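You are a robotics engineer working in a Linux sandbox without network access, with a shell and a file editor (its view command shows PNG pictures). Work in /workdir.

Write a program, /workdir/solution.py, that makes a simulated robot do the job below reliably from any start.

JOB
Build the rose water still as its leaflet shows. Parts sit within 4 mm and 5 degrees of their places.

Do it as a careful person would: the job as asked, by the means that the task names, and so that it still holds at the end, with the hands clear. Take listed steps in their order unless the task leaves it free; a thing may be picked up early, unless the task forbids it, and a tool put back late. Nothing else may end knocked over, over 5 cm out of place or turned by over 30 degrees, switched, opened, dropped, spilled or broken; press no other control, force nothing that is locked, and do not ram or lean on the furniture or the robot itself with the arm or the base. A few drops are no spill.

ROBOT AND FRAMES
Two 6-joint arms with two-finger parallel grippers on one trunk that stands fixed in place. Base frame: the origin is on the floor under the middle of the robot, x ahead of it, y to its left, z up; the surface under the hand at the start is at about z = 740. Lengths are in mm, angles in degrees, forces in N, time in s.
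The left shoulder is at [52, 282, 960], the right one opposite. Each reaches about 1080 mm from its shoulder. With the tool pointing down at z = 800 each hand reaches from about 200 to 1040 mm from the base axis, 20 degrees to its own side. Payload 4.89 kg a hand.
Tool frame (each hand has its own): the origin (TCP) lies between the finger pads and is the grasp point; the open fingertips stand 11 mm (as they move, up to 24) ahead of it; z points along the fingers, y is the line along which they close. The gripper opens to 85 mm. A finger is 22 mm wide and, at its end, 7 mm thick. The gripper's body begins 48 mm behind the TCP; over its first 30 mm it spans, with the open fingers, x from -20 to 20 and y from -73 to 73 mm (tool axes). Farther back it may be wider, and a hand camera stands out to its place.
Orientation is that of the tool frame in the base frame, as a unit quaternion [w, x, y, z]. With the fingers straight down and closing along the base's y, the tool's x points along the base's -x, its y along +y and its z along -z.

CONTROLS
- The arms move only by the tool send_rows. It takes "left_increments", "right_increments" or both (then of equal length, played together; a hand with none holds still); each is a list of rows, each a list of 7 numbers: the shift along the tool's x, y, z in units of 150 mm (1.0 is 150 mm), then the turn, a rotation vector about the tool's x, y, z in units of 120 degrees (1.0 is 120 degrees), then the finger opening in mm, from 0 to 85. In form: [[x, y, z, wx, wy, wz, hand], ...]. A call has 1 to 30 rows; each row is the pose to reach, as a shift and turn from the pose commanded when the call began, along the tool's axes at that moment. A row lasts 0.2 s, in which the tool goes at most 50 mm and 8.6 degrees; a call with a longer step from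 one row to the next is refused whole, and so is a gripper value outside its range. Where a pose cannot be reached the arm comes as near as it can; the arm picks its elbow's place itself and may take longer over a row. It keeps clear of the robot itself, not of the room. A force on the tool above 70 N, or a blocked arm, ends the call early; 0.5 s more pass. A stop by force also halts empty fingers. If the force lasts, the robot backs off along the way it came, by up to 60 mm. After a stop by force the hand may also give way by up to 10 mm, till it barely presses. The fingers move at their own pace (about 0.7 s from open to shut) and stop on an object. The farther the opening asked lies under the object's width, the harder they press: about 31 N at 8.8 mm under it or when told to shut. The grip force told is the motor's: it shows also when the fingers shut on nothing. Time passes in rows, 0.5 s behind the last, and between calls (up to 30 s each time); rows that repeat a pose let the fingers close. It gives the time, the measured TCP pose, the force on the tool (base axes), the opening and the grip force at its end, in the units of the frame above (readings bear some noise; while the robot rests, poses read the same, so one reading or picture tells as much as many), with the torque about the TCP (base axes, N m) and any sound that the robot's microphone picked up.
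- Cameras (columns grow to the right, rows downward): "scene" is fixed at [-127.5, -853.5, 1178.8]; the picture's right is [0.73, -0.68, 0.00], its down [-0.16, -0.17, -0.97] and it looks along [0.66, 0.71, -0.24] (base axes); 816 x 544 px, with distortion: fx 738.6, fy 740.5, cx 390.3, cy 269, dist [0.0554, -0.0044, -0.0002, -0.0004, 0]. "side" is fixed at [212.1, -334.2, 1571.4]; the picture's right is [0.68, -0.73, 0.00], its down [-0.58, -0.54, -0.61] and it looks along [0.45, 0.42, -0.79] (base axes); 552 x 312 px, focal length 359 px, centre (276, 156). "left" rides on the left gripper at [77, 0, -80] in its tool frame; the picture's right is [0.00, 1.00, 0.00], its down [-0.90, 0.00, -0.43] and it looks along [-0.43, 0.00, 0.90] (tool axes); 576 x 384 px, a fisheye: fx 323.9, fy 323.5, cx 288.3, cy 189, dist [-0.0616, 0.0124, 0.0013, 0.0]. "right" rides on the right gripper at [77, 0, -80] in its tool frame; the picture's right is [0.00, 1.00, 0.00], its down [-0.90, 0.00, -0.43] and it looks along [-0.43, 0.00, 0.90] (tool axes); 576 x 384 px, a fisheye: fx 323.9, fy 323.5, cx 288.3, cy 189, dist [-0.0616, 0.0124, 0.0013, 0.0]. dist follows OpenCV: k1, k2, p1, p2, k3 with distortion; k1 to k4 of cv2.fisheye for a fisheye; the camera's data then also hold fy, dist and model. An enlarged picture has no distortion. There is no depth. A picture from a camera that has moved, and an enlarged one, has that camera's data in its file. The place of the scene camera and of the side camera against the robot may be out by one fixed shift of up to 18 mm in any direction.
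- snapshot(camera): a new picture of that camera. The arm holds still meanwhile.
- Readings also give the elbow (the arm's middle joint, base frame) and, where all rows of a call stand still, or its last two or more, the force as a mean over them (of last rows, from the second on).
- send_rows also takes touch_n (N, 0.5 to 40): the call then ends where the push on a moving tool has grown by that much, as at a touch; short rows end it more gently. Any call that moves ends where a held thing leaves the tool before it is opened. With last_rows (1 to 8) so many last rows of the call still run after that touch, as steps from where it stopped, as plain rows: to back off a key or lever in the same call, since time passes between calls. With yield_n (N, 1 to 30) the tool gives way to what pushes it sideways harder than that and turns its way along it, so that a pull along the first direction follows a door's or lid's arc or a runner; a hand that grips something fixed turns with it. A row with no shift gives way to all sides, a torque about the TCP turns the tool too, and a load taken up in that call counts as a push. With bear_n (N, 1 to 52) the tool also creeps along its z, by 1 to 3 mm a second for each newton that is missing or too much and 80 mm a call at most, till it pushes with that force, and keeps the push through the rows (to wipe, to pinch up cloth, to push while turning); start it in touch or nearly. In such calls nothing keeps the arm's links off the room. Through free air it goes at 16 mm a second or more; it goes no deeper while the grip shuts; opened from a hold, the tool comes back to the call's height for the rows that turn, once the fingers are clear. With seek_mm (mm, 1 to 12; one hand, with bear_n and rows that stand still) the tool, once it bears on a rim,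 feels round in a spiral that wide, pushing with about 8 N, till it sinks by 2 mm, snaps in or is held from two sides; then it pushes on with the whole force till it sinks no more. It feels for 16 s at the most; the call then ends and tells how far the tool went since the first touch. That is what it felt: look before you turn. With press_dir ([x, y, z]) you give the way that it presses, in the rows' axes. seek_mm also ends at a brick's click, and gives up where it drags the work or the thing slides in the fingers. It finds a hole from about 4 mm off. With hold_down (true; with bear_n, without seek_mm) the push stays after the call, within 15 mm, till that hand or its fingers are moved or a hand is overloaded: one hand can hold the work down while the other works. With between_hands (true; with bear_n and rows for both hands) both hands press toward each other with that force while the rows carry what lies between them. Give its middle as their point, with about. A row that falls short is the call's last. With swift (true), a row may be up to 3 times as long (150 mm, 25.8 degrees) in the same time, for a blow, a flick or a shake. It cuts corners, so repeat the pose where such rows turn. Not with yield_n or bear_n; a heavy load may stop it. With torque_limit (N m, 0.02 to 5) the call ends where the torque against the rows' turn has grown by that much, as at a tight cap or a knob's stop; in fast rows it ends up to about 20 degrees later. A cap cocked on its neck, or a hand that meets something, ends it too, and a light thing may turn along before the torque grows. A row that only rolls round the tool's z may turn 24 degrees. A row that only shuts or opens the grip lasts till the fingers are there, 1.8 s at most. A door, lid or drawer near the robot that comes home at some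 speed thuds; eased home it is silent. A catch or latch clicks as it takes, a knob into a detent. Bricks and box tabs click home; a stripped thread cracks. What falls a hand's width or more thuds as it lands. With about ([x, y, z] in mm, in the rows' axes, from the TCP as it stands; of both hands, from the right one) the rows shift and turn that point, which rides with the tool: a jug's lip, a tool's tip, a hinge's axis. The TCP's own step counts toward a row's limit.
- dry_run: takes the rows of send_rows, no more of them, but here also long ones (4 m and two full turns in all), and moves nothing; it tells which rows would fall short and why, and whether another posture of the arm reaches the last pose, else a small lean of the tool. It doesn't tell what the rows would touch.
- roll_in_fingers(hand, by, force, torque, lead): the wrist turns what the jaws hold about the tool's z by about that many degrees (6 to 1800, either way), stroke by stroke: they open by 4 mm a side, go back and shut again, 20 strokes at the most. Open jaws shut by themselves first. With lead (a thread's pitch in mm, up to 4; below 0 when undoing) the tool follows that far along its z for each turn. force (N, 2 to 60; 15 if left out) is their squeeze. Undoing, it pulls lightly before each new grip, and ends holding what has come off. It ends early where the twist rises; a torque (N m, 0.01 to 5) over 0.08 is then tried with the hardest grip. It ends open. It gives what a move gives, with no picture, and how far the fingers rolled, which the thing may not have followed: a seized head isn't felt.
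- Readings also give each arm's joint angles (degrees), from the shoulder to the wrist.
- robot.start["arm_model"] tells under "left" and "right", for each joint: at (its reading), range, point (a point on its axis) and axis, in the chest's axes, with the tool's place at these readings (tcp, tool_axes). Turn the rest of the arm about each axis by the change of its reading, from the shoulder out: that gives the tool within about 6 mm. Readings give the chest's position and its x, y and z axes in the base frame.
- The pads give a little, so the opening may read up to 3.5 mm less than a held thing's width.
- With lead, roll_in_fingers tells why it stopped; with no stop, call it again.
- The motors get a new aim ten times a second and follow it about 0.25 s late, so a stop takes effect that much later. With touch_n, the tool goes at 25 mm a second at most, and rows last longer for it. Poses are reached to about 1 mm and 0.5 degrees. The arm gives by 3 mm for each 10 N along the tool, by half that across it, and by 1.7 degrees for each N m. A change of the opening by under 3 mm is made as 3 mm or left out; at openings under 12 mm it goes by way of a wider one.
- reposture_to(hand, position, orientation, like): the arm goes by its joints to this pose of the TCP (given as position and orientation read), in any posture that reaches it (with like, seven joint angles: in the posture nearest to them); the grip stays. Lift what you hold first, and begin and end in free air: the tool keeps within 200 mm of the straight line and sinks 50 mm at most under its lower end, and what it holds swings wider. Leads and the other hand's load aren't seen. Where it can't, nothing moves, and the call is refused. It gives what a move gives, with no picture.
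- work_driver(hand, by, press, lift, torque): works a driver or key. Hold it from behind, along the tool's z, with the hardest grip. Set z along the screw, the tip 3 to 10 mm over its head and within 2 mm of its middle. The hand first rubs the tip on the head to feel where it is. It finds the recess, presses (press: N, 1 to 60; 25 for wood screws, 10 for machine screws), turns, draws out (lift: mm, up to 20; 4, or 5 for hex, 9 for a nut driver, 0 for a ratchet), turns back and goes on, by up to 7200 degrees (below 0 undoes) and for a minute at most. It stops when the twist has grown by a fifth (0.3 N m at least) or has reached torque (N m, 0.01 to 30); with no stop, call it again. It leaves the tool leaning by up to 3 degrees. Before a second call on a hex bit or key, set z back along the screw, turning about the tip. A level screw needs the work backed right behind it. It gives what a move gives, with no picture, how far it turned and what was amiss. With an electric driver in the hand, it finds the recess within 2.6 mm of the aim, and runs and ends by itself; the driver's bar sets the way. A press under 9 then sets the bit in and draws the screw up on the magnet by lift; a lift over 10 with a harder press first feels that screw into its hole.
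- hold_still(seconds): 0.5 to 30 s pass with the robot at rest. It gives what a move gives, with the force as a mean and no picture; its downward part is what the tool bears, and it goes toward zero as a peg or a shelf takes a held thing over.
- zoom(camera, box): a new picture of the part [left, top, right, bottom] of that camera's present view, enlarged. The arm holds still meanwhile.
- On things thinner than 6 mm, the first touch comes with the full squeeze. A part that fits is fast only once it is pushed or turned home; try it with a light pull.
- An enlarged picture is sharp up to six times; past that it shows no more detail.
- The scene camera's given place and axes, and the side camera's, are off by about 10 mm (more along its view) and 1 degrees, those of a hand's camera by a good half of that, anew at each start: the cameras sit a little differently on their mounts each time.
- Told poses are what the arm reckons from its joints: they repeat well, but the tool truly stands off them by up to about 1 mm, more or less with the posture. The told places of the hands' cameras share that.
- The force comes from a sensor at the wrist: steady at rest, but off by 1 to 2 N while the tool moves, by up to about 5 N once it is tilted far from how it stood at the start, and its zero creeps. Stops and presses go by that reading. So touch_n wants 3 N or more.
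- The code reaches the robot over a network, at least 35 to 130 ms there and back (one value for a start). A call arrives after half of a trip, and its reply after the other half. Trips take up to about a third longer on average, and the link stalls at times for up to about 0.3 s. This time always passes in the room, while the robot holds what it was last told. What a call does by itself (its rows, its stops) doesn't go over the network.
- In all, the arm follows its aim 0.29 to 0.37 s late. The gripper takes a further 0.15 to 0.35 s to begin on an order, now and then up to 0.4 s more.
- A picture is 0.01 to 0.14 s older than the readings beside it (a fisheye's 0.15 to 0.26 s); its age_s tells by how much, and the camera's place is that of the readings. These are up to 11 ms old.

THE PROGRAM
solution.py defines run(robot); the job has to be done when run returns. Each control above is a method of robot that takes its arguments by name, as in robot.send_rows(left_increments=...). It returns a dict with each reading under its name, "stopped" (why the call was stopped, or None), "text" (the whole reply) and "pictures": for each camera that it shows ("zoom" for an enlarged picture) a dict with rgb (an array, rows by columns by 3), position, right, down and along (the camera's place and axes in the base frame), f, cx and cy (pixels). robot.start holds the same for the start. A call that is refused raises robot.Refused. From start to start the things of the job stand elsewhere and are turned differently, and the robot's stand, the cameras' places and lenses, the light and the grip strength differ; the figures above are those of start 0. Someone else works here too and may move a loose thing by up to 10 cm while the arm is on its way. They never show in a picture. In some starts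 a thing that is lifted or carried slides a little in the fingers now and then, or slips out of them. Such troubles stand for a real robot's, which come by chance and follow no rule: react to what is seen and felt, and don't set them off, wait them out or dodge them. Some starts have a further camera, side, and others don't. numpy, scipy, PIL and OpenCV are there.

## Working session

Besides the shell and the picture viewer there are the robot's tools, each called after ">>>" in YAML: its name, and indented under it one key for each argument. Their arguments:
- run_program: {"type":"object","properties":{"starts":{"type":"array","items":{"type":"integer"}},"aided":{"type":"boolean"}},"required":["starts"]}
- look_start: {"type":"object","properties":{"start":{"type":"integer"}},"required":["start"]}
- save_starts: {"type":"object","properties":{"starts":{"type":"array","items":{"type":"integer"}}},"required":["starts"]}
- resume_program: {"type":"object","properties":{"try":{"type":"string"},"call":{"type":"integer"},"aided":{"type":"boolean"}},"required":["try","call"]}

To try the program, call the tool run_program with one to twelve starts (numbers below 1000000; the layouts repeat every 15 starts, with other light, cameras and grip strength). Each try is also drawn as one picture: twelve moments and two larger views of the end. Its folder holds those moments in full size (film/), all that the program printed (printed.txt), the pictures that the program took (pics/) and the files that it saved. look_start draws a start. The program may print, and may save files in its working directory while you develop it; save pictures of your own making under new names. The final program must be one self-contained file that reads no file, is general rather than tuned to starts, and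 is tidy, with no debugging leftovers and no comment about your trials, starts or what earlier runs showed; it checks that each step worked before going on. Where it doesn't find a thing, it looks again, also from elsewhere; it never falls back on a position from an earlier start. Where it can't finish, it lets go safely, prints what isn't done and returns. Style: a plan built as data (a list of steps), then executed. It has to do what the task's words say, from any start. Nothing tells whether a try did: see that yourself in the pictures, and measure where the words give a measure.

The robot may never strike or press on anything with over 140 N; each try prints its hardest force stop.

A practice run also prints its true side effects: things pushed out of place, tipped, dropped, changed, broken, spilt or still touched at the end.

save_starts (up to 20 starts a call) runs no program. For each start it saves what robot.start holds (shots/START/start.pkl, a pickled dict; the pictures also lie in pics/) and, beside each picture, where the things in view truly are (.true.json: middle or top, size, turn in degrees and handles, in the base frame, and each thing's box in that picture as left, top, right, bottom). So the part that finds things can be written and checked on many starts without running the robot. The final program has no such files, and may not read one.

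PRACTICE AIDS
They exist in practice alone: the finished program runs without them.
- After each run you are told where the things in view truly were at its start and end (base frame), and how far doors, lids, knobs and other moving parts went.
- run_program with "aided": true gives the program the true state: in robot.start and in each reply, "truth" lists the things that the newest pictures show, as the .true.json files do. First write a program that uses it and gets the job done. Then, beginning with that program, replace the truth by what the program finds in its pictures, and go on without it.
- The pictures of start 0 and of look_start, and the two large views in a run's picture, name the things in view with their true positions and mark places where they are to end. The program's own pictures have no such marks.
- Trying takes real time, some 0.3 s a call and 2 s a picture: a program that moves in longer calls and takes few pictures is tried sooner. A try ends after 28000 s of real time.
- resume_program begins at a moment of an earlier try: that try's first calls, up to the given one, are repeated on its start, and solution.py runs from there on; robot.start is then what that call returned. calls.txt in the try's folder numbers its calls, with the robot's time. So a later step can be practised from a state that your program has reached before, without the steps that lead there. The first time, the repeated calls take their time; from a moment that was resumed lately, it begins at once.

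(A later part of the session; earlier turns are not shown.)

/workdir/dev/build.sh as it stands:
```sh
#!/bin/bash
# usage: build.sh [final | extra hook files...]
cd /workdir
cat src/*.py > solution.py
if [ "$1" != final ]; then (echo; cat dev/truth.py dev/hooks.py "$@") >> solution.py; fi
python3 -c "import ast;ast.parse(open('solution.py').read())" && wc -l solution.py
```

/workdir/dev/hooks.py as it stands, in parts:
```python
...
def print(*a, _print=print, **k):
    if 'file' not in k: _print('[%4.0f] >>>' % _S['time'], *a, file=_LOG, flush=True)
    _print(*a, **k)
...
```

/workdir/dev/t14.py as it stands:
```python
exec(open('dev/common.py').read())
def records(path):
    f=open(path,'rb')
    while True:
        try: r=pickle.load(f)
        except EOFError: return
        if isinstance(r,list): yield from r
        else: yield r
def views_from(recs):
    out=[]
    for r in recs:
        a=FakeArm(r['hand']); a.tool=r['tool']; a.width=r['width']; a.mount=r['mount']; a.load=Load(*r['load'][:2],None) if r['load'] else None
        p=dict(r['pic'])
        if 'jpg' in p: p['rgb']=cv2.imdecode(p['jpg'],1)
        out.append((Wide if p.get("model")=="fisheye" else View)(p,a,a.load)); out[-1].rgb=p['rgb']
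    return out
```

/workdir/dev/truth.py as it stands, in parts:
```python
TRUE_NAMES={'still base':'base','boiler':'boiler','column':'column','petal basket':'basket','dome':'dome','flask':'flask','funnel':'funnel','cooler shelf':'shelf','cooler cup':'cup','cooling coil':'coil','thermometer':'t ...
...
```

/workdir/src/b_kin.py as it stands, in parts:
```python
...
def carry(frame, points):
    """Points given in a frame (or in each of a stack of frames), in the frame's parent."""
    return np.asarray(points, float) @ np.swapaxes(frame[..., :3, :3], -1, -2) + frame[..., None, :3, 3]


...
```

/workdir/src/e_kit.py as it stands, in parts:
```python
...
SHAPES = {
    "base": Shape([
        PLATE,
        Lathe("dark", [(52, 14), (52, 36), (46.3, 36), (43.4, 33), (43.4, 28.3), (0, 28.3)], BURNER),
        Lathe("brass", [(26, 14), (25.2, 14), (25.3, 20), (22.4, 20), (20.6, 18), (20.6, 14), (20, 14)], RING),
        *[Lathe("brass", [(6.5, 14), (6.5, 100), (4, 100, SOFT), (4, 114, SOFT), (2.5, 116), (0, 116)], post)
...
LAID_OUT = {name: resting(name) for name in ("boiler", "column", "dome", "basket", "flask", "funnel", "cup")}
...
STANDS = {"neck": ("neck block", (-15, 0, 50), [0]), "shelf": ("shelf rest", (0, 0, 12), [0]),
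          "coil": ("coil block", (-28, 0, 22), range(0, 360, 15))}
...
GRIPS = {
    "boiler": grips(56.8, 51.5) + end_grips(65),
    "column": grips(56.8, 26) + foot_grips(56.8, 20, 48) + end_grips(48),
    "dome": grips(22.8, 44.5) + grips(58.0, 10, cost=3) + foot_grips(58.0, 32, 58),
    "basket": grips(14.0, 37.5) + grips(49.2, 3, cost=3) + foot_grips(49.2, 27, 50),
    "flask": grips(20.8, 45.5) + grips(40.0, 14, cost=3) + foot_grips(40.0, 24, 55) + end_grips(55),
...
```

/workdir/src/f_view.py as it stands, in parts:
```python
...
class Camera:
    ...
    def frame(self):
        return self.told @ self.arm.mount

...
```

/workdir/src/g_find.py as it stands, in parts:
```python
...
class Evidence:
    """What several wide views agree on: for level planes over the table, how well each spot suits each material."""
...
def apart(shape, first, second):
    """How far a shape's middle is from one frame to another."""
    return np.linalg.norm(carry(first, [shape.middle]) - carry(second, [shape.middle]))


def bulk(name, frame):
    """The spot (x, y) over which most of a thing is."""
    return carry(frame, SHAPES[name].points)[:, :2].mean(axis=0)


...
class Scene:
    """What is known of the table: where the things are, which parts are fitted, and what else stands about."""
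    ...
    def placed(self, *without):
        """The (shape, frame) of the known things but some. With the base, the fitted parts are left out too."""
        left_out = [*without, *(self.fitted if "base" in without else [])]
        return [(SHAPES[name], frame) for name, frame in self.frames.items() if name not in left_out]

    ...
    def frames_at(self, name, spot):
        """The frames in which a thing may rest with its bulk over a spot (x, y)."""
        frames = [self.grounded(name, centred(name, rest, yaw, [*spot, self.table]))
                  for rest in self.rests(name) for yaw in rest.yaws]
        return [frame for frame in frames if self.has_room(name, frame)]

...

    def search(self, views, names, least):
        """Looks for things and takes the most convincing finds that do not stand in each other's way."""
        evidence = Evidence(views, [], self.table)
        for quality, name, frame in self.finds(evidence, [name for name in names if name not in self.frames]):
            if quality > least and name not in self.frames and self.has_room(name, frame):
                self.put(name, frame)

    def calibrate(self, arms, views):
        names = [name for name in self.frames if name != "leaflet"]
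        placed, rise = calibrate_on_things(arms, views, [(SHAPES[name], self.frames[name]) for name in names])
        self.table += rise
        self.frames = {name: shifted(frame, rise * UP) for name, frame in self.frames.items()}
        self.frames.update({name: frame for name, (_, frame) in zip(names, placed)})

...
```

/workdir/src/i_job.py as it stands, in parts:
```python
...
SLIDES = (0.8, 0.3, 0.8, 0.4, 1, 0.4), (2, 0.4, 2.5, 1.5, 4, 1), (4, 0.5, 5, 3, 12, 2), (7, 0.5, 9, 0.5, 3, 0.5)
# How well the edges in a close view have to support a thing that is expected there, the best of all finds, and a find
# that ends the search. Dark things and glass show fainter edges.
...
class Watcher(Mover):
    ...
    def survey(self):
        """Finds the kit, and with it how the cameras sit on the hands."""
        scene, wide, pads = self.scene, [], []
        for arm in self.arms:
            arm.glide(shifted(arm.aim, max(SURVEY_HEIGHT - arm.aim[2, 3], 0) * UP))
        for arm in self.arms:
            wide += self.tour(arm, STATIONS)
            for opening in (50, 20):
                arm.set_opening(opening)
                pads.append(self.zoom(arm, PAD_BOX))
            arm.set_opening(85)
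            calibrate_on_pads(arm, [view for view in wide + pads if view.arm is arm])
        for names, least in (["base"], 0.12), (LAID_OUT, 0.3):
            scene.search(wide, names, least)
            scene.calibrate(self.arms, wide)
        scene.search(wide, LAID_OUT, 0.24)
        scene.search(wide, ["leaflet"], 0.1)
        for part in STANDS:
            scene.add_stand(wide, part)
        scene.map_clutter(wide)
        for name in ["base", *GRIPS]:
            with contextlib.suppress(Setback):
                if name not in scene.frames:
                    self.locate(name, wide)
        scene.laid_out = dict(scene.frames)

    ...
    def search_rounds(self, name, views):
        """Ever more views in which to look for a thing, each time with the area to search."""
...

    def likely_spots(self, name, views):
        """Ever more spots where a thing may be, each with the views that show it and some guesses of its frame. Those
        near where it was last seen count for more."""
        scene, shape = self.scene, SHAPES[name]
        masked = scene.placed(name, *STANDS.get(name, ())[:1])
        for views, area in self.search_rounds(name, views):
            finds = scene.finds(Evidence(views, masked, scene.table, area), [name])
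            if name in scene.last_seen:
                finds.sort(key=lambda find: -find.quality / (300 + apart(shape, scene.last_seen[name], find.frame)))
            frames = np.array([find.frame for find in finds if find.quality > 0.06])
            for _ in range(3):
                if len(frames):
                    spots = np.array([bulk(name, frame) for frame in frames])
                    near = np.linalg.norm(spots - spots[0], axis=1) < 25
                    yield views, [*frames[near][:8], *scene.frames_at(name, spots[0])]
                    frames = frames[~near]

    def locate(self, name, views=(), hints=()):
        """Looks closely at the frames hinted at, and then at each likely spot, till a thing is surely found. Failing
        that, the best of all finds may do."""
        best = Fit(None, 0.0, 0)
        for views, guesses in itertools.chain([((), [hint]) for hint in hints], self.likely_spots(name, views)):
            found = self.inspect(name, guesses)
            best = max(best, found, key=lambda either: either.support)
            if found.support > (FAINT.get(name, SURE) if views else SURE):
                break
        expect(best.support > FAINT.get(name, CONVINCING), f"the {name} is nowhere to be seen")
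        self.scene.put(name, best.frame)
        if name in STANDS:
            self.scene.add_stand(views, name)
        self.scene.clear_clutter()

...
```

```bash
cd /workdir; cat > dev/t35.py <<'E'
exec(open('dev/t14.py').read())
for path in sys.argv[1:]:
    r=next((r for r in records(path) if r['who']=='survey'),None)
    if r is None or not r.get('truth'): continue
    try: views=views_from(r['views'])
    except Exception as e: print(path,'skip',e); continue
    sc=Scene(); sc.__dict__.update(r['scene']); T={TRUE_NAMES[k]:t for k,t in r['truth'].items() if k in TRUE_NAMES}
    ev=Evidence(views,[],sc.table); out=[]
    for name in GRIPS:
        if name not in T: continue
        finds=sc.finds(ev,[name]); ok=[np.linalg.norm(carry(f.frame,[SHAPES[name].middle])[0]-T[name]['centre'])<12 for f in finds]
        far=[np.linalg.norm(carry(f.frame,[SHAPES[name].middle])[0]-T[name]['centre'])>30 for f in finds]
        out.append('%s %.2f/%.2f'%(name[:4],max([f.quality for f,o in zip(finds,ok) if o]+[0]),max([f.quality for f,o in zip(finds,far) if o]+[0])))
    print(path.split('/')[1],' '.join(out),flush=True)
E
L=($(ls runs/01[789]_start*/log.pkl runs/021_start*/log.pkl)); echo ${#L[@]}; n=${#L[@]}; export OMP_NUM_THREADS=1; (timeout 560 python3 dev/t35.py ${L[@]:0:$((n/2))} > /tmp/a.txt 2>&1 &  timeout 560 python3 dev/t35.py ${L[@]:$((n/2))} > /tmp/b.txt 2>&1; wait); cat /tmp/a.txt /tmp/b.txt
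```

```text
38
017_start0 boil 0.50/0.12 colu 0.44/0.13 dome 0.51/0.14 bask 0.43/0.11 flas 0.29/0.15 funn 0.38/0.00 shel 0.67/0.03 cup 0.51/0.05 coil 0.44/0.09 neck 0.44/0.11 ther 0.36/0.22
017_start1 boil 0.55/0.00 colu 0.47/0.00 dome 0.59/0.00 bask 0.42/0.37 flas 0.38/0.16 funn 0.37/0.03 shel 0.70/0.11 cup 0.55/0.05 coil 0.41/0.12 neck 0.53/0.17 ther 0.39/0.21
017_start2 boil 0.49/0.08 colu 0.44/0.12 dome 0.52/0.07 bask 0.44/0.28 flas 0.31/0.16 funn 0.36/0.00 shel 0.59/0.11 cup 0.45/0.03 coil 0.45/0.09 neck 0.51/0.17 ther 0.35/0.22
017_start3 boil 0.56/0.10 colu 0.44/0.12 dome 0.55/0.13 bask 0.57/0.08 flas 0.39/0.19 funn 0.51/0.00 shel 0.67/0.06 cup 0.56/0.04 coil 0.51/0.07 neck 0.54/0.13 ther 0.44/0.15
017_start4 boil 0.49/0.09 colu 0.46/0.08 dome 0.55/0.06 bask 0.45/0.30 flas 0.33/0.19 funn 0.40/0.00 shel 0.71/0.20 cup 0.58/0.06 coil 0.50/0.08 neck 0.49/0.12 ther 0.39/0.22
017_start5 boil 0.48/0.00 colu 0.38/0.08 dome 0.46/0.07 bask 0.42/0.15 flas 0.34/0.17 funn 0.36/0.00 shel 0.59/0.10 cup 0.51/0.04 coil 0.48/0.08 neck 0.39/0.18 ther 0.37/0.21
017_start6 boil 0.38/0.01 colu 0.38/0.08 dome 0.49/0.08 bask 0.38/0.17 flas 0.31/0.16 funn 0.38/0.04 shel 0.58/0.09 cup 0.43/0.07 coil 0.39/0.09 neck 0.47/0.17 ther 0.35/0.20
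017_start7 boil 0.49/0.11 colu 0.40/0.11 dome 0.46/0.13 bask 0.33/0.09 flas 0.35/0.17 funn 0.36/0.00 shel 0.69/0.04 cup 0.53/0.07 coil 0.47/0.08 neck 0.39/0.11 ther 0.30/0.19
018_start100 boil 0.50/0.00 colu 0.41/0.23 dome 0.54/0.03 bask 0.44/0.20 flas 0.22/0.18 funn 0.37/0.00 shel 0.52/0.07 cup 0.45/0.09 coil 0.35/0.07 neck 0.46/0.15 ther 0.35/0.21
018_start101 boil 0.54/0.11 colu 0.45/0.11 dome 0.54/0.14 bask 0.43/0.13 flas 0.41/0.17 funn 0.40/0.00 shel 0.62/0.08 cup 0.55/0.07 coil 0.52/0.10 neck 0.51/0.09 ther 0.00/0.26
018_start102 boil 0.55/0.09 colu 0.44/0.13 dome 0.56/0.18 bask 0.47/0.09 flas 0.31/0.19 funn 0.41/0.00 shel 0.47/0.08 cup 0.46/0.07 coil 0.45/0.06 neck 0.55/0.12 ther 0.28/0.25
018_start103 boil 0.46/0.11 colu 0.41/0.13 dome 0.49/0.14 bask 0.44/0.28 flas 0.36/0.15 funn 0.38/0.00 shel 0.61/0.06 cup 0.53/0.06 coil 0.45/0.11 neck 0.48/0.10 ther 0.38/0.21
018_start104 boil 0.47/0.00 colu 0.40/0.05 dome 0.58/0.01 bask 0.42/0.15 flas 0.32/0.16 funn 0.36/0.00 shel 0.69/0.22 cup 0.54/0.06 coil 0.48/0.08 neck 0.49/0.17 ther 0.35/0.22
018_start105 boil 0.55/0.11 colu 0.53/0.14 dome 0.63/0.16 bask 0.46/0.12 flas 0.25/0.15 funn 0.36/0.00 shel 0.67/0.20 cup 0.52/0.06 coil 0.50/0.09 neck 0.55/0.14 ther 0.39/0.22
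018_start106 boil 0.52/0.00 colu 0.42/0.05 dome 0.60/0.00 bask 0.43/0.09 flas 0.39/0.17 funn 0.35/0.00 shel 0.64/0.15 cup 0.55/0.03 coil 0.44/0.13 neck 0.53/0.18 ther 0.39/0.27
018_start107 boil 0.55/0.08 colu 0.47/0.12 dome 0.56/0.07 bask 0.43/0.31 flas 0.31/0.19 funn 0.29/0.00 shel 0.45/0.09 cup 0.38/0.03 coil 0.37/0.09 neck 0.53/0.12 ther 0.33/0.22
018_start108 boil 0.55/0.11 colu 0.41/0.12 dome 0.58/0.12 bask 0.58/0.14 flas 0.36/0.20 funn 0.50/0.00 shel 0.65/0.05 cup 0.55/0.04 coil 0.42/0.08 neck 0.48/0.15 ther 0.44/0.15
018_start109 boil 0.54/0.06 colu 0.44/0.10 dome 0.57/0.08 bask 0.45/0.10 flas 0.30/0.21 funn 0.40/0.00 shel 0.66/0.06 cup 0.53/0.08 coil 0.47/0.09 neck 0.51/0.12 ther 0.38/0.27
018_start110 boil 0.52/0.00 colu 0.43/0.05 dome 0.55/0.06 bask 0.45/0.15 flas 0.32/0.19 funn 0.33/0.03 shel 0.57/0.11 cup 0.52/0.05 coil 0.40/0.10 neck 0.51/0.16 ther 0.43/0.23
018_start112 boil 0.56/0.11 colu 0.46/0.12 dome 0.56/0.13 bask 0.45/0.11 flas 0.42/0.17 funn 0.46/0.00 shel 0.69/0.15 cup 0.52/0.05 coil 0.48/0.08 neck 0.49/0.13 ther 0.38/0.14
019_start113 boil 0.50/0.11 colu 0.43/0.15 dome 0.46/0.14 bask 0.45/0.29 flas 0.36/0.18 funn 0.36/0.00 shel 0.51/0.20 cup 0.46/0.06 coil 0.49/0.09 neck 0.42/0.10 ther 0.37/0.18
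019_start114 boil 0.37/0.11 colu 0.31/0.09 dome 0.42/0.13 bask 0.35/0.29 flas 0.28/0.23 funn 0.40/0.00 shel 0.59/0.05 cup 0.47/0.04 coil 0.36/0.11 neck 0.36/0.18 ther 0.42/0.14
019_start115 boil 0.54/0.00 colu 0.45/0.07 dome 0.63/0.07 bask 0.49/0.17 flas 0.27/0.23 funn 0.38/0.00 shel 0.44/0.08 cup 0.44/0.08 coil 0.41/0.08 neck 0.50/0.16 ther 0.39/0.26
019_start116 boil 0.57/0.10 colu 0.49/0.13 dome 0.58/0.14 bask 0.48/0.09 flas 0.42/0.16 funn 0.41/0.00 shel 0.68/0.09 cup 0.62/0.07 coil 0.54/0.09 neck 0.55/0.09 ther 0.51/0.28
019_start117 boil 0.48/0.11 colu 0.37/0.13 dome 0.45/0.12 bask 0.35/0.10 flas 0.32/0.16 funn 0.41/0.00 shel 0.61/0.02 cup 0.46/0.08 coil 0.44/0.08 neck 0.45/0.11 ther 0.31/0.22
019_start118 boil 0.48/0.10 colu 0.40/0.11 dome 0.49/0.15 bask 0.43/0.17 flas 0.33/0.16 funn 0.33/0.00 shel 0.55/0.05 cup 0.49/0.05 coil 0.42/0.07 neck 0.49/0.10 ther 0.38/0.21
019_start119 boil 0.53/0.00 colu 0.41/0.02 dome 0.58/0.07 bask 0.46/0.11 flas 0.26/0.19 funn 0.34/0.00 shel 0.61/0.19 cup 0.49/0.04 coil 0.42/0.08 neck 0.43/0.18 ther 0.34/0.21
019_start120 boil 0.54/0.11 colu 0.48/0.15 dome 0.58/0.14 bask 0.45/0.12 flas 0.27/0.15 funn 0.33/0.00 shel 0.67/0.20 cup 0.51/0.06 coil 0.46/0.10 neck 0.57/0.09 ther 0.37/0.23
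019_start121 boil 0.50/0.00 colu 0.40/0.06 dome 0.54/0.21 bask 0.41/0.08 flas 0.36/0.15 funn 0.33/0.02 shel 0.71/0.17 cup 0.52/0.04 coil 0.41/0.14 neck 0.52/0.16 ther 0.36/0.27
019_start122 boil 0.48/0.09 colu 0.41/0.11 dome 0.48/0.24 bask 0.37/0.13 flas 0.34/0.18 funn 0.38/0.00 shel 0.50/0.10 cup 0.47/0.04 coil 0.46/0.09 neck 0.46/0.12 ther 0.36/0.21
021_start114 boil 0.60/0.09 colu 0.43/0.10 dome 0.57/0.13 bask 0.49/0.13 flas 0.29/0.16 funn 0.47/0.00 shel 0.61/0.07 cup 0.50/0.04 coil 0.38/0.09 neck 0.53/0.06 ther 0.38/0.17
021_start123 boil 0.53/0.09 colu 0.45/0.12 dome 0.56/0.13 bask 0.57/0.11 flas 0.38/0.15 funn 0.49/0.00 shel 0.68/0.06 cup 0.56/0.04 coil 0.53/0.08 neck 0.57/0.13 ther 0.40/0.15
021_start124 boil 0.56/0.08 colu 0.47/0.10 dome 0.56/0.09 bask 0.42/0.13 flas 0.29/0.17 funn 0.38/0.00 shel 0.61/0.08 cup 0.50/0.08 coil 0.44/0.08 neck 0.51/0.10 ther 0.32/0.24
021_start125 boil 0.52/0.00 colu 0.44/0.05 dome 0.58/0.05 bask 0.45/0.33 flas 0.30/0.19 funn 0.36/0.00 shel 0.56/0.07 cup 0.51/0.05 coil 0.43/0.10 neck 0.50/0.16 ther 0.39/0.23
021_start126 boil 0.56/0.00 colu 0.41/0.06 dome 0.63/0.07 bask 0.54/0.08 flas 0.31/0.19 funn 0.33/0.03 shel 0.61/0.05 cup 0.54/0.06 coil 0.44/0.09 neck 0.55/0.15 ther 0.36/0.22
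021_start127 boil 0.53/0.11 colu 0.52/0.12 dome 0.53/0.12 bask 0.40/0.12 flas 0.39/0.16 funn 0.41/0.00 shel 0.68/0.06 cup 0.57/0.06 coil 0.49/0.09 neck 0.51/0.13 ther 0.40/0.15
021_start128 boil 0.46/0.11 colu 0.45/0.15 dome 0.43/0.14 bask 0.42/0.30 flas 0.33/0.20 funn 0.31/0.00 shel 0.46/0.09 cup 0.44/0.06 coil 0.43/0.11 neck 0.47/0.10 ther 0.37/0.19
021_start207 boil 0.47/0.10 colu 0.40/0.12 dome 0.47/0.13 bask 0.38/0.15 flas 0.35/0.13 funn 0.43/0.00 shel 0.56/0.05 cup 0.47/0.06 coil 0.44/0.08 neck 0.47/0.10 ther 0.25/0.28
```

```bash
cd /workdir; grep -E 'thermo|surveyed' runs/018_start101/log.txt | grep -vE 'inspect|climb' | cut -c1-220; grep -hE 'finds[0-9]+ ' runs/019_start*/log.txt runs/021_start*/log.txt | python3 -c "
import sys,re
n=0;rank={}
for l in sys.stdin:
    m=re.findall(r'(\d\.\d\d)@(-?\d+),(-?\d+)',l); t=re.search(r'truth \[(\S+), (\S+),',l)
    if not t: continue
    tx,ty=float(t[1]),float(t[2]); r=next((i for i,(q,x,y) in enumerate(m) if ((int(x)-tx)**2+(int(y)-ty)**2)**.5<25),None)
    rank[r]=rank.get(r,0)+1
    if r!=0: print(l.strip()[:200])
print(rank)
"; cat dev/h_cfg.py dev/h_drop.py
```

```text
[  84] surveyed: table 738.8 missing [] clutter 9785 /workdir/runs/018_start101
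[ 635] PICK thermometer right cost 3.8 tilt 21 call 287 real 870
[ 654]    fit059 sight_part  thermo sup 0.58*/0.58 n145 d[-0.2 -0.3  0.1] a0.1 err [-0.8  0.2 -1.1] tilt 71
[ 663]    fit060 sight_part  thermo sup 0.56*/0.56 n145 d[ 0.6 -0.1  0.4] a0.1 err [-0.2  0.  -0.8] tilt 71
[ 681]    fit061 sight_load  thermo sup 0.62*/0.63/0.64/0.63 n138 d[-0.3 -0.1  0.3] a0.6 err [ 0.6  1.3 -1.2] tilt 1
[ 697]    fit064 sight_fitted thermo sup 0.72*/0.72 n113 d[-0.1  0.3  0.3] a0.0 err [ 1.3  1.2 -0.9] tilt 0
[ 376]    finds056 column 5 views  truth [508.0, 367.0, 769.0] 90
[  85]    finds001 thermometer 14 views 0.28@778,734/71 0.25@810,-280/70 0.20@751,706/70 0.20@763,707/71 0.18@773,712/71 truth [808.0, -280.0, 750.0] 71
[ 967]    finds162 thermometer 5 views 0.17@761,811/55 0.16@784,714/80 0.16@752,798/66 0.16@757,786/78 0.15@770,783/84 truth [808.0, -280.0, 750.0] 71
{0: 71, None: 2, 1: 1}
MISS_STARTS = []
DROP_SHARE = {None: 0.04, "basket": 1.0, "flask": 0.5, "thermometer": 0.5}
DROP_SPAN = 0.05, 0.6
DROP_TILT = 0.85
_START = int(_os.getcwd().split('start')[-1].split('_')[0])
_RNG = np.random.default_rng(_START + int(_os.getcwd().split('/')[-1][:3]) * 1000)
_MISSED = set() if _START in MISS_STARTS else set(GRIPS)
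_TO_DROP = set() if _START in MISS_STARTS else {n for n in GRIPS if _RNG.random() < DROP_SHARE.get(n, DROP_SHARE[None])}
def _lower(self, arm, frame, slack, _orig=Builder.lower):
    name = arm.load.name
    if slack == 6 and name not in _MISSED:
        _MISSED.add(name); a = _RNG.random() * 2 * np.pi; off = 3.6 * np.array([np.cos(a), np.sin(a), 0])
        _say('   FORCED MISS', off); frame = shifted(frame, off)
    return _orig(self, arm, frame, slack)
Builder.lower = _lower
def _follow(arm, tools, pace, _orig=Arm.follow):
    if arm.load and pace == Arm.STEADY and arm.load.name in _TO_DROP and len(tools) > 6:
        _TO_DROP.discard(arm.load.name); k = max(int(len(tools) * _RNG.uniform(*DROP_SPAN)), 1)
        _orig(arm, tools[:k], pace)
        if _RNG.random() < DROP_TILT:
            for _ in range(20):
                goal = arm.aim @ pose(rotation=turn([_RNG.normal() * 25, _RNG.normal() * 25, 0]))
                way = sweep(arm.aim, goal)
                if arm.linkage.follows(way) and Space(_S['scene']).room(arm, way).min() > 8:
                    _orig(arm, way, pace); break
        f = arm.tool @ arm.load.frame
        _say('FORCED DROP', arm.load.name, f[:3, 3], 'tilt %.0f' % _tilt(f))
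        arm.opening = min(arm.width + 5, 85); arm.play(np.array([arm.aim, shifted(arm.aim, _RNG.normal(size=3) * [6, 6, 0])]), 4)
        return False
    return _orig(arm, tools, pace)
Arm.follow = _follow
_wrap(Builder, 'build', lambda j: _S.update(scene=j.scene))
```

```bash
cd /workdir; cp -r src old/src_021; python3 - <<'E'
p='src/i_job.py'; s=open(p).read()
old=s[s.index('    def likely_spots('):s.index('    def locate(')]
new='''    def likely_spots(self, name, views):
        """Ever more spots where a thing may be, each with the views that show it and some guesses of its frame. They
        are chosen by turns with and without regard to where it was last seen."""
        scene = self.scene
        masked = scene.placed(name, *STANDS.get(name, ())[:1])
        for views, area in self.search_rounds(name, views):
            finds = scene.finds(Evidence(views, masked, scene.table, area), [name])
            finds = [find for find in finds if find.quality > 0.06]
            for reach in (300, np.inf, 300):
                if finds:
                    spot = bulk(name, max(finds, key=lambda find: scene.likelihood(find, reach)).frame)
                    near = [np.linalg.norm(bulk(name, find.frame) - spot) < 25 for find in finds]
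                    frames = [find.frame for find, is_near in zip(finds, near) if is_near]
                    finds = [find for find, is_near in zip(finds, near) if not is_near]
                    yield views, [*frames[:8], *scene.frames_at(name, spot)]

'''
s=s.replace(old,new)
assert s.count('scene.search(wide, LAID_OUT, 0.24)')==1
s=s.replace('''        for names, least in (["base"], 0.12), (LAID_OUT, 0.3):
            scene.search(wide, names, least)
            scene.calibrate(self.arms, wide)
        scene.search(wide, LAID_OUT, 0.24)
''','''        for names, least in (["base"], 0.12), (LAID_OUT, CLEAR):
            scene.search(wide, names, least)
            scene.calibrate(self.arms, wide)
        scene.search(wide, LAID_OUT, CLEAR)
''')
s=s.replace('''# How well the edges in a close view have''','''# The quality from which a find in the wide views is taken without a close look.
CLEAR = 0.3
# How well the edges in a close view have''')
open(p,'w').write(s)
p='src/g_find.py'; s=open(p).read()
s=s.replace('''    def search(self, views, names, least):''','''    def likelihood(self, find, reach):
        """A find's quality, which counts for half at a reach from where the thing was last seen."""
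        strayed = apart(SHAPES[find.name], self.last_seen.get(find.name, find.frame), find.frame)
        return find.quality / (1 + strayed / reach)

    def search(self, views, names, least):''')
open(p,'w').write(s)
E
diff -r old/src_021 src; grep -n CLEAR src/*.py; dev/build.sh dev/h_cfg.py dev/h_drop.py; awk 'length>120' src/*.py
```

```text
diff -r old/src_021/g_find.py src/g_find.py
270a271,275
>     def likelihood(self, find, reach):
>         """A find's quality, which counts for half at a reach from where the thing was last seen."""
>         strayed = apart(SHAPES[find.name], self.last_seen.get(find.name, find.frame), find.frame)
>         return find.quality / (1 + strayed / reach)
> 
diff -r old/src_021/i_job.py src/i_job.py
78a79,80
> # The quality from which a find in the wide views is taken without a close look.
> CLEAR = 0.3
148c150
<         for names, least in (["base"], 0.12), (LAID_OUT, 0.3):
---
>         for names, least in (["base"], 0.12), (LAID_OUT, CLEAR):
151c153
<         scene.search(wide, LAID_OUT, 0.24)
---
>         scene.search(wide, LAID_OUT, CLEAR)
191,193c193,195
<         """Ever more spots where a thing may be, each with the views that show it and some guesses of its frame. Those
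<         near where it was last seen count for more."""
<         scene, shape = self.scene, SHAPES[name]
---
>         """Ever more spots where a thing may be, each with the views that show it and some guesses of its frame. They
>         are chosen by turns with and without regard to where it was last seen."""
>         scene = self.scene
197,205c199,206
<             if name in scene.last_seen:
<                 finds.sort(key=lambda find: -find.quality / (300 + apart(shape, scene.last_seen[name], find.frame)))
<             frames = np.array([find.frame for find in finds if find.quality > 0.06])
<             for _ in range(3):
<                 if len(frames):
<                     spots = np.array([bulk(name, frame) for frame in frames])
<                     near = np.linalg.norm(spots - spots[0], axis=1) < 25
<                     yield views, [*frames[near][:8], *scene.frames_at(name, spots[0])]
<                     frames = frames[~near]
---
>             finds = [find for find in finds if find.quality > 0.06]
>             for reach in (300, np.inf, 300):
>                 if finds:
>                     spot = bulk(name, max(finds, key=lambda find: scene.likelihood(find, reach)).frame)
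>                     near = [np.linalg.norm(bulk(name, find.frame) - spot) < 25 for find in finds]
>                     frames = [find.frame for find, is_near in zip(finds, near) if is_near]
>                     finds = [find for find, is_near in zip(finds, near) if not is_near]
>                     yield views, [*frames[:8], *scene.frames_at(name, spot)]
src/i_job.py:80:CLEAR = 0.3
src/i_job.py:150:        for names, least in (["base"], 0.12), (LAID_OUT, CLEAR):
src/i_job.py:153:        scene.search(wide, LAID_OUT, CLEAR)
2140 solution.py
```

>>> run_program:
  starts: [207,100,102,115,119,120]
  aided: true

```text
start 207: the program ran to its end; ended at 2019 s after 826 calls; force stops 1, the hardest at 76 N; side effects: none; picture: runs/023_start207/film.png
truly, at the start (base frame, mm): still base middle [849.0, 89.0, 798.0], turned -83.0 degrees; boiler middle [783.0, 372.0, 772.0], turned 14.0 degrees; column middle [678.0, 177.0, 764.0], turned -70.0 degrees; petal basket middle [544.0, 221.0, 765.0], turned 105.0 degrees; dome middle [686.0, 519.0, 769.0], turned 18.0 degrees; flask middle [572.0, -88.0, 767.0], turned -53.0 degrees; funnel middle [657.0, -32.0, 755.0], turned -57.0 degrees; cooler shelf middle [654.0, -225.0, 756.0], turned -93.0 degrees; cooler cup middle [962.0, -268.0, 768.0], turned -35.0 degrees; cooling coil middle [851.0, -114.0, 804.0], turned -81.0 degrees; thermometer middle [808.0, -280.0, 750.0], turned 118.0 degrees; swan neck middle [932.0, 401.0, 798.0], turned -92.0 degrees; shelf rest middle [654.0, -225.0, 746.0], turned -93.0 degrees; neck block middle [931.0, 386.0, 765.0], turned -92.0 degrees
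truly, at the end (base frame, mm): still base middle [856.0, 87.0, 798.0], turned -79.0 degrees; boiler middle [845.0, 148.0, 800.0], turned 2.0 degrees; column middle [846.0, 148.0, 849.0], turned -66.0 degrees; petal basket middle [847.0, 147.0, 861.0], turned 103.0 degrees; dome middle [846.0, 147.0, 894.0], turned -10.0 degrees; flask middle [869.0, 20.0, 781.0], turned -27.0 degrees; funnel middle [869.0, 21.0, 812.0], turned -61.0 degrees; cooler shelf middle [868.0, 30.0, 852.0], turned -91.0 degrees; cooler cup middle [872.0, 33.0, 876.0], turned -32.0 degrees; cooling coil middle [722.0, -73.0, 760.0], turned 70.0 degrees; thermometer middle [808.0, -280.0, 750.0], turned 118.0 degrees; swan neck middle [932.0, 401.0, 798.0], turned -92.0 degrees; tray middle [670.0, -685.0, 754.0], turned -90.0 degrees; end cap middle [690.0, 715.0, 747.0], turned -90.0 degrees; bush middle [690.0, 770.0, 744.0], turned -90.0 degrees
Setback: the flask slipped out of the fingers.
Setback: the flask slipped out of the fingers.
Setback: the basket slipped out of the fingers.
Setback: the dome is not where it was seen.
Setback: the shelf slipped out of the fingers.
Setback: the coil slipped out of the fingers.
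Setback: the right hand was stopped on its way.
Setback: the right hand was stopped on its way.
Setback: the right hand was stopped on its way.
Setback: the right hand was stopped on its way.
Setback: the right hand was stopped on its way.
Setback: the right hand was stopped on its way.
Setback: the right hand was stopped on its way.
Setback: the base is nowhere to be seen.
Setback: the coil slipped out of the fingers.
Setback: the coil slipped out of the fingers.
Cannot go on: the coil could not be fitted.
Not fitted: coil, neck, thermometer.

start 100: the program ran to its end; ended at 1679 s after 704 calls; force stops 0; side effects: none; picture: runs/023_start100/film.png
truly, at the start (base frame, mm): still base middle [770.0, -31.0, 798.0], turned -177.0 degrees; boiler middle [787.0, 135.0, 772.0], turned 90.0 degrees; column middle [605.0, 256.0, 764.0], turned 31.0 degrees; petal basket middle [716.0, 244.0, 765.0], turned -80.0 degrees; dome middle [783.0, 393.0, 769.0], turned 74.0 degrees; flask middle [1000.0, 141.0, 767.0], turned 57.0 degrees; funnel middle [960.0, -407.0, 755.0], turned 144.0 degrees; cooler shelf middle [661.0, -288.0, 756.0], turned -117.0 degrees; cooler cup middle [771.0, -169.0, 768.0], turned 165.0 degrees; cooling coil middle [1037.0, -199.0, 804.0], turned -107.0 degrees; thermometer middle [915.0, -303.0, 750.0], turned -15.0 degrees; swan neck middle [935.0, 321.0, 798.0], turned -82.0 degrees; shelf rest middle [661.0, -288.0, 746.0], turned -117.0 degrees
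truly, at the end (base frame, mm): still base middle [770.0, -31.0, 798.0], turned -177.0 degrees; boiler middle [833.0, -28.0, 800.0], turned 90.0 degrees; column middle [832.0, -28.0, 849.0], turned 16.0 degrees; petal basket middle [832.0, -28.0, 861.0], turned -122.0 degrees; dome middle [833.0, -28.0, 894.0], turned 49.0 degrees; flask middle [703.0, -34.0, 781.0], turned -153.0 degrees; funnel middle [704.0, -34.0, 812.0], turned -141.0 degrees; cooler shelf middle [702.0, -33.0, 844.0], turned 3.0 degrees; cooler cup middle [702.0, -33.0, 869.0], turned 167.0 degrees; cooling coil middle [702.0, -34.0, 873.0], turned 14.0 degrees; thermometer middle [834.0, -28.0, 950.0], turned 117.0 degrees; swan neck middle [768.0, -31.0, 931.0], turned -178.0 degrees
Setback: the basket slipped out of the fingers.
Setback: the dome slipped out of the fingers.
Setback: the thermometer slipped out of the fingers.
The still is built.

start 102: the program ran to its end; ended at 1237 s after 555 calls; force stops 0; side effects: none; picture: runs/023_start102/film.png
truly, at the start (base frame, mm): still base middle [849.0, 89.0, 798.0], turned -83.0 degrees; boiler middle [783.0, 372.0, 772.0], turned 14.0 degrees; column middle [678.0, 177.0, 764.0], turned -70.0 degrees; petal basket middle [544.0, 222.0, 765.0], turned 105.0 degrees; dome middle [685.0, 519.0, 769.0], turned 18.0 degrees; flask middle [572.0, -88.0, 767.0], turned -53.0 degrees; funnel middle [657.0, -31.0, 755.0], turned -57.0 degrees; cooler shelf middle [654.0, -225.0, 756.0], turned -93.0 degrees; cooler cup middle [962.0, -268.0, 768.0], turned -35.0 degrees; cooling coil middle [851.0, -114.0, 804.0], turned -81.0 degrees; thermometer middle [808.0, -280.0, 750.0], turned 118.0 degrees; swan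 neck middle [931.0, 402.0, 798.0], turned -92.0 degrees; shelf rest middle [654.0, -225.0, 746.0], turned -93.0 degrees
truly, at the end (base frame, mm): still base middle [849.0, 89.0, 798.0], turned -83.0 degrees; boiler middle [842.0, 151.0, 800.0], turned -1.0 degrees; column middle [842.0, 151.0, 849.0], turned -70.0 degrees; petal basket middle [843.0, 150.0, 861.0], turned 41.0 degrees; dome middle [842.0, 151.0, 894.0], turned -13.0 degrees; flask middle [858.0, 22.0, 781.0], turned 41.0 degrees; funnel middle [858.0, 22.0, 812.0], turned -42.0 degrees; cooler shelf middle [858.0, 22.0, 844.0], turned -82.0 degrees; cooler cup middle [858.0, 22.0, 869.0], turned -19.0 degrees; cooling coil middle [858.0, 22.0, 873.0], turned -81.0 degrees; thermometer middle [843.0, 150.0, 950.0], turned 45.0 degrees; swan neck middle [851.0, 86.0, 931.0], turned -83.0 degrees; tray middle [670.0, -685.0, 754.0], turned -90.0 degrees; end cap middle [690.0, 715.0, 747.0], turned -90.0 degrees; bush middle [690.0, 770.0, 744.0], turned -90.0 degrees
Setback: the boiler slipped out of the fingers.
Setback: the flask slipped out of the fingers.
Setback: the basket slipped out of the fingers.
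Setback: the thermometer slipped out of the fingers.
The still is built.

start 115: the program ran to its end; ended at 1030 s after 444 calls; force stops 0; side effects: none; picture: runs/023_start115/film.png
truly, at the start (base frame, mm): still base middle [770.0, -30.0, 798.0], turned -177.0 degrees; boiler middle [787.0, 135.0, 772.0], turned 90.0 degrees; column middle [605.0, 257.0, 764.0], turned 31.0 degrees; petal basket middle [716.0, 244.0, 765.0], turned -80.0 degrees; dome middle [782.0, 393.0, 769.0], turned 74.0 degrees; flask middle [1000.0, 142.0, 767.0], turned 57.0 degrees; funnel middle [960.0, -407.0, 755.0], turned 144.0 degrees; cooler shelf middle [661.0, -288.0, 756.0], turned -117.0 degrees; cooler cup middle [772.0, -169.0, 768.0], turned 165.0 degrees; cooling coil middle [1037.0, -198.0, 804.0], turned -107.0 degrees; thermometer middle [916.0, -303.0, 750.0], turned -15.0 degrees; swan neck middle [935.0, 321.0, 798.0], turned -82.0 degrees; shelf rest middle [661.0, -288.0, 746.0], turned -117.0 degrees
truly, at the end (base frame, mm): still base middle [770.0, -30.0, 798.0], turned -177.0 degrees; boiler middle [833.0, -28.0, 800.0], turned 82.0 degrees; column middle [833.0, -27.0, 849.0], turned 15.0 degrees; petal basket middle [833.0, -28.0, 861.0], turned -86.0 degrees; dome middle [834.0, -27.0, 894.0], turned 43.0 degrees; flask middle [703.0, -34.0, 781.0], turned -132.0 degrees; funnel middle [703.0, -33.0, 812.0], turned -140.0 degrees; cooler shelf middle [703.0, -34.0, 844.0], turned 3.0 degrees; cooler cup middle [703.0, -33.0, 869.0], turned 166.0 degrees; cooling coil middle [704.0, -33.0, 873.0], turned 14.0 degrees; thermometer middle [833.0, -27.0, 950.0], turned 110.0 degrees; swan neck middle [768.0, -30.0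, 931.0], turned -178.0 degrees
Setback: the boiler slipped out of the fingers.
Setback: the flask slipped out of the fingers.
Setback: the basket slipped out of the fingers.
The still is built.

start 119: the program ran to its end; ended at 1011 s after 436 calls; force stops 0; side effects: none; picture: runs/023_start119/film.png
truly, at the start (base frame, mm): still base middle [878.0, -5.0, 798.0], turned 68.0 degrees; boiler middle [743.0, 215.0, 772.0], turned -112.0 degrees; column middle [614.0, 257.0, 764.0], turned 35.0 degrees; petal basket middle [860.0, 321.0, 765.0], turned 75.0 degrees; dome middle [710.0, 107.0, 769.0], turned 89.0 degrees; flask middle [617.0, -25.0, 767.0], turned 88.0 degrees; funnel middle [797.0, -198.0, 755.0], turned 64.0 degrees; cooler shelf middle [793.0, -341.0, 756.0], turned -86.0 degrees; cooler cup middle [1009.0, -326.0, 768.0], turned 102.0 degrees; cooling coil middle [899.0, -193.0, 804.0], turned -82.0 degrees; thermometer middle [644.0, -177.0, 750.0], turned 26.0 degrees; swan neck middle [979.0, 305.0, 798.0], turned -86.0 degrees; drive gear middle [815.0, 545.0, 774.0], turned -90.0 degrees; shelf rest middle [793.0, -341.0, 746.0], turned -86.0 degrees; end cap middle [740.0, 615.0, 747.0], turned -90.0 degrees; neck block middle [980.0, 290.0, 765.0], turned -86.0 degrees
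truly, at the end (base frame, mm): still base middle [878.0, -5.0, 798.0], turned 68.0 degrees; boiler middle [855.0, -62.0, 800.0], turned -143.0 degrees; column middle [855.0, -62.0, 849.0], turned 6.0 degrees; petal basket middle [856.0, -62.0, 861.0], turned -82.0 degrees; dome middle [855.0, -62.0, 894.0], turned 75.0 degrees; flask middle [903.0, 59.0, 781.0], turned 49.0 degrees; funnel middle [903.0, 59.0, 812.0], turned 81.0 degrees; cooler shelf middle [904.0, 58.0, 844.0], turned 68.0 degrees; cooler cup middle [904.0, 58.0, 869.0], turned 117.0 degrees; cooling coil middle [904.0, 58.0, 873.0], turned -127.0 degrees; thermometer middle [855.0, -62.0, 950.0], turned 105.0 degrees; swan neck middle [880.0, -2.0, 931.0], turned 68.0 degrees
Setback: the flask slipped out of the fingers.
Setback: the basket slipped out of the fingers.
The still is built.

start 120: the program ran to its end; ended at 880 s after 385 calls; force stops 0; side effects: none; picture: runs/023_start120/film.png
truly, at the start (base frame, mm): still base middle [747.0, 101.0, 798.0], turned -78.0 degrees; boiler middle [559.0, 336.0, 772.0], turned -79.0 degrees; column middle [688.0, 404.0, 764.0], turned -94.0 degrees; petal basket middle [564.0, 151.0, 765.0], turned 56.0 degrees; dome middle [677.0, 301.0, 769.0], turned -76.0 degrees; flask middle [903.0, 134.0, 767.0], turned -128.0 degrees; funnel middle [629.0, -248.0, 755.0], turned 135.0 degrees; cooler shelf middle [629.0, -132.0, 756.0], turned -107.0 degrees; cooler cup middle [542.0, -21.0, 768.0], turned -58.0 degrees; cooling coil middle [889.0, -134.0, 804.0], turned -94.0 degrees; thermometer middle [822.0, -114.0, 750.0], turned -5.0 degrees; swan neck middle [862.0, 370.0, 798.0], turned -105.0 degrees;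 shelf rest middle [629.0, -132.0, 746.0], turned -107.0 degrees; coil block middle [887.0, -162.0, 761.0], turned -94.0 degrees
truly, at the end (base frame, mm): still base middle [747.0, 101.0, 798.0], turned -78.0 degrees; boiler middle [734.0, 161.0, 800.0], turned -94.0 degrees; column middle [734.0, 161.0, 849.0], turned -124.0 degrees; petal basket middle [734.0, 162.0, 861.0], turned 59.0 degrees; dome middle [735.0, 161.0, 894.0], turned -91.0 degrees; flask middle [762.0, 34.0, 781.0], turned -127.0 degrees; funnel middle [762.0, 34.0, 812.0], turned 165.0 degrees; cooler shelf middle [762.0, 34.0, 844.0], turned -78.0 degrees; cooler cup middle [761.0, 33.0, 869.0], turned -43.0 degrees; cooling coil middle [762.0, 34.0, 873.0], turned -79.0 degrees; thermometer middle [735.0, 160.0, 950.0], turned 123.0 degrees; swan neck middle [749.0, 98.0, 931.0], turned -78.0 degrees; tray middle [620.0, -685.0, 754.0], turned -90.0 degrees; end cap middle [640.0, 715.0, 747.0], turned -90.0 degrees; bush middle [640.0, 770.0, 744.0], turned -90.0 degrees; drive gear middle [715.0, 645.0, 774.0], turned -90.0 degrees
Setback: the basket slipped out of the fingers.
The still is built.
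```

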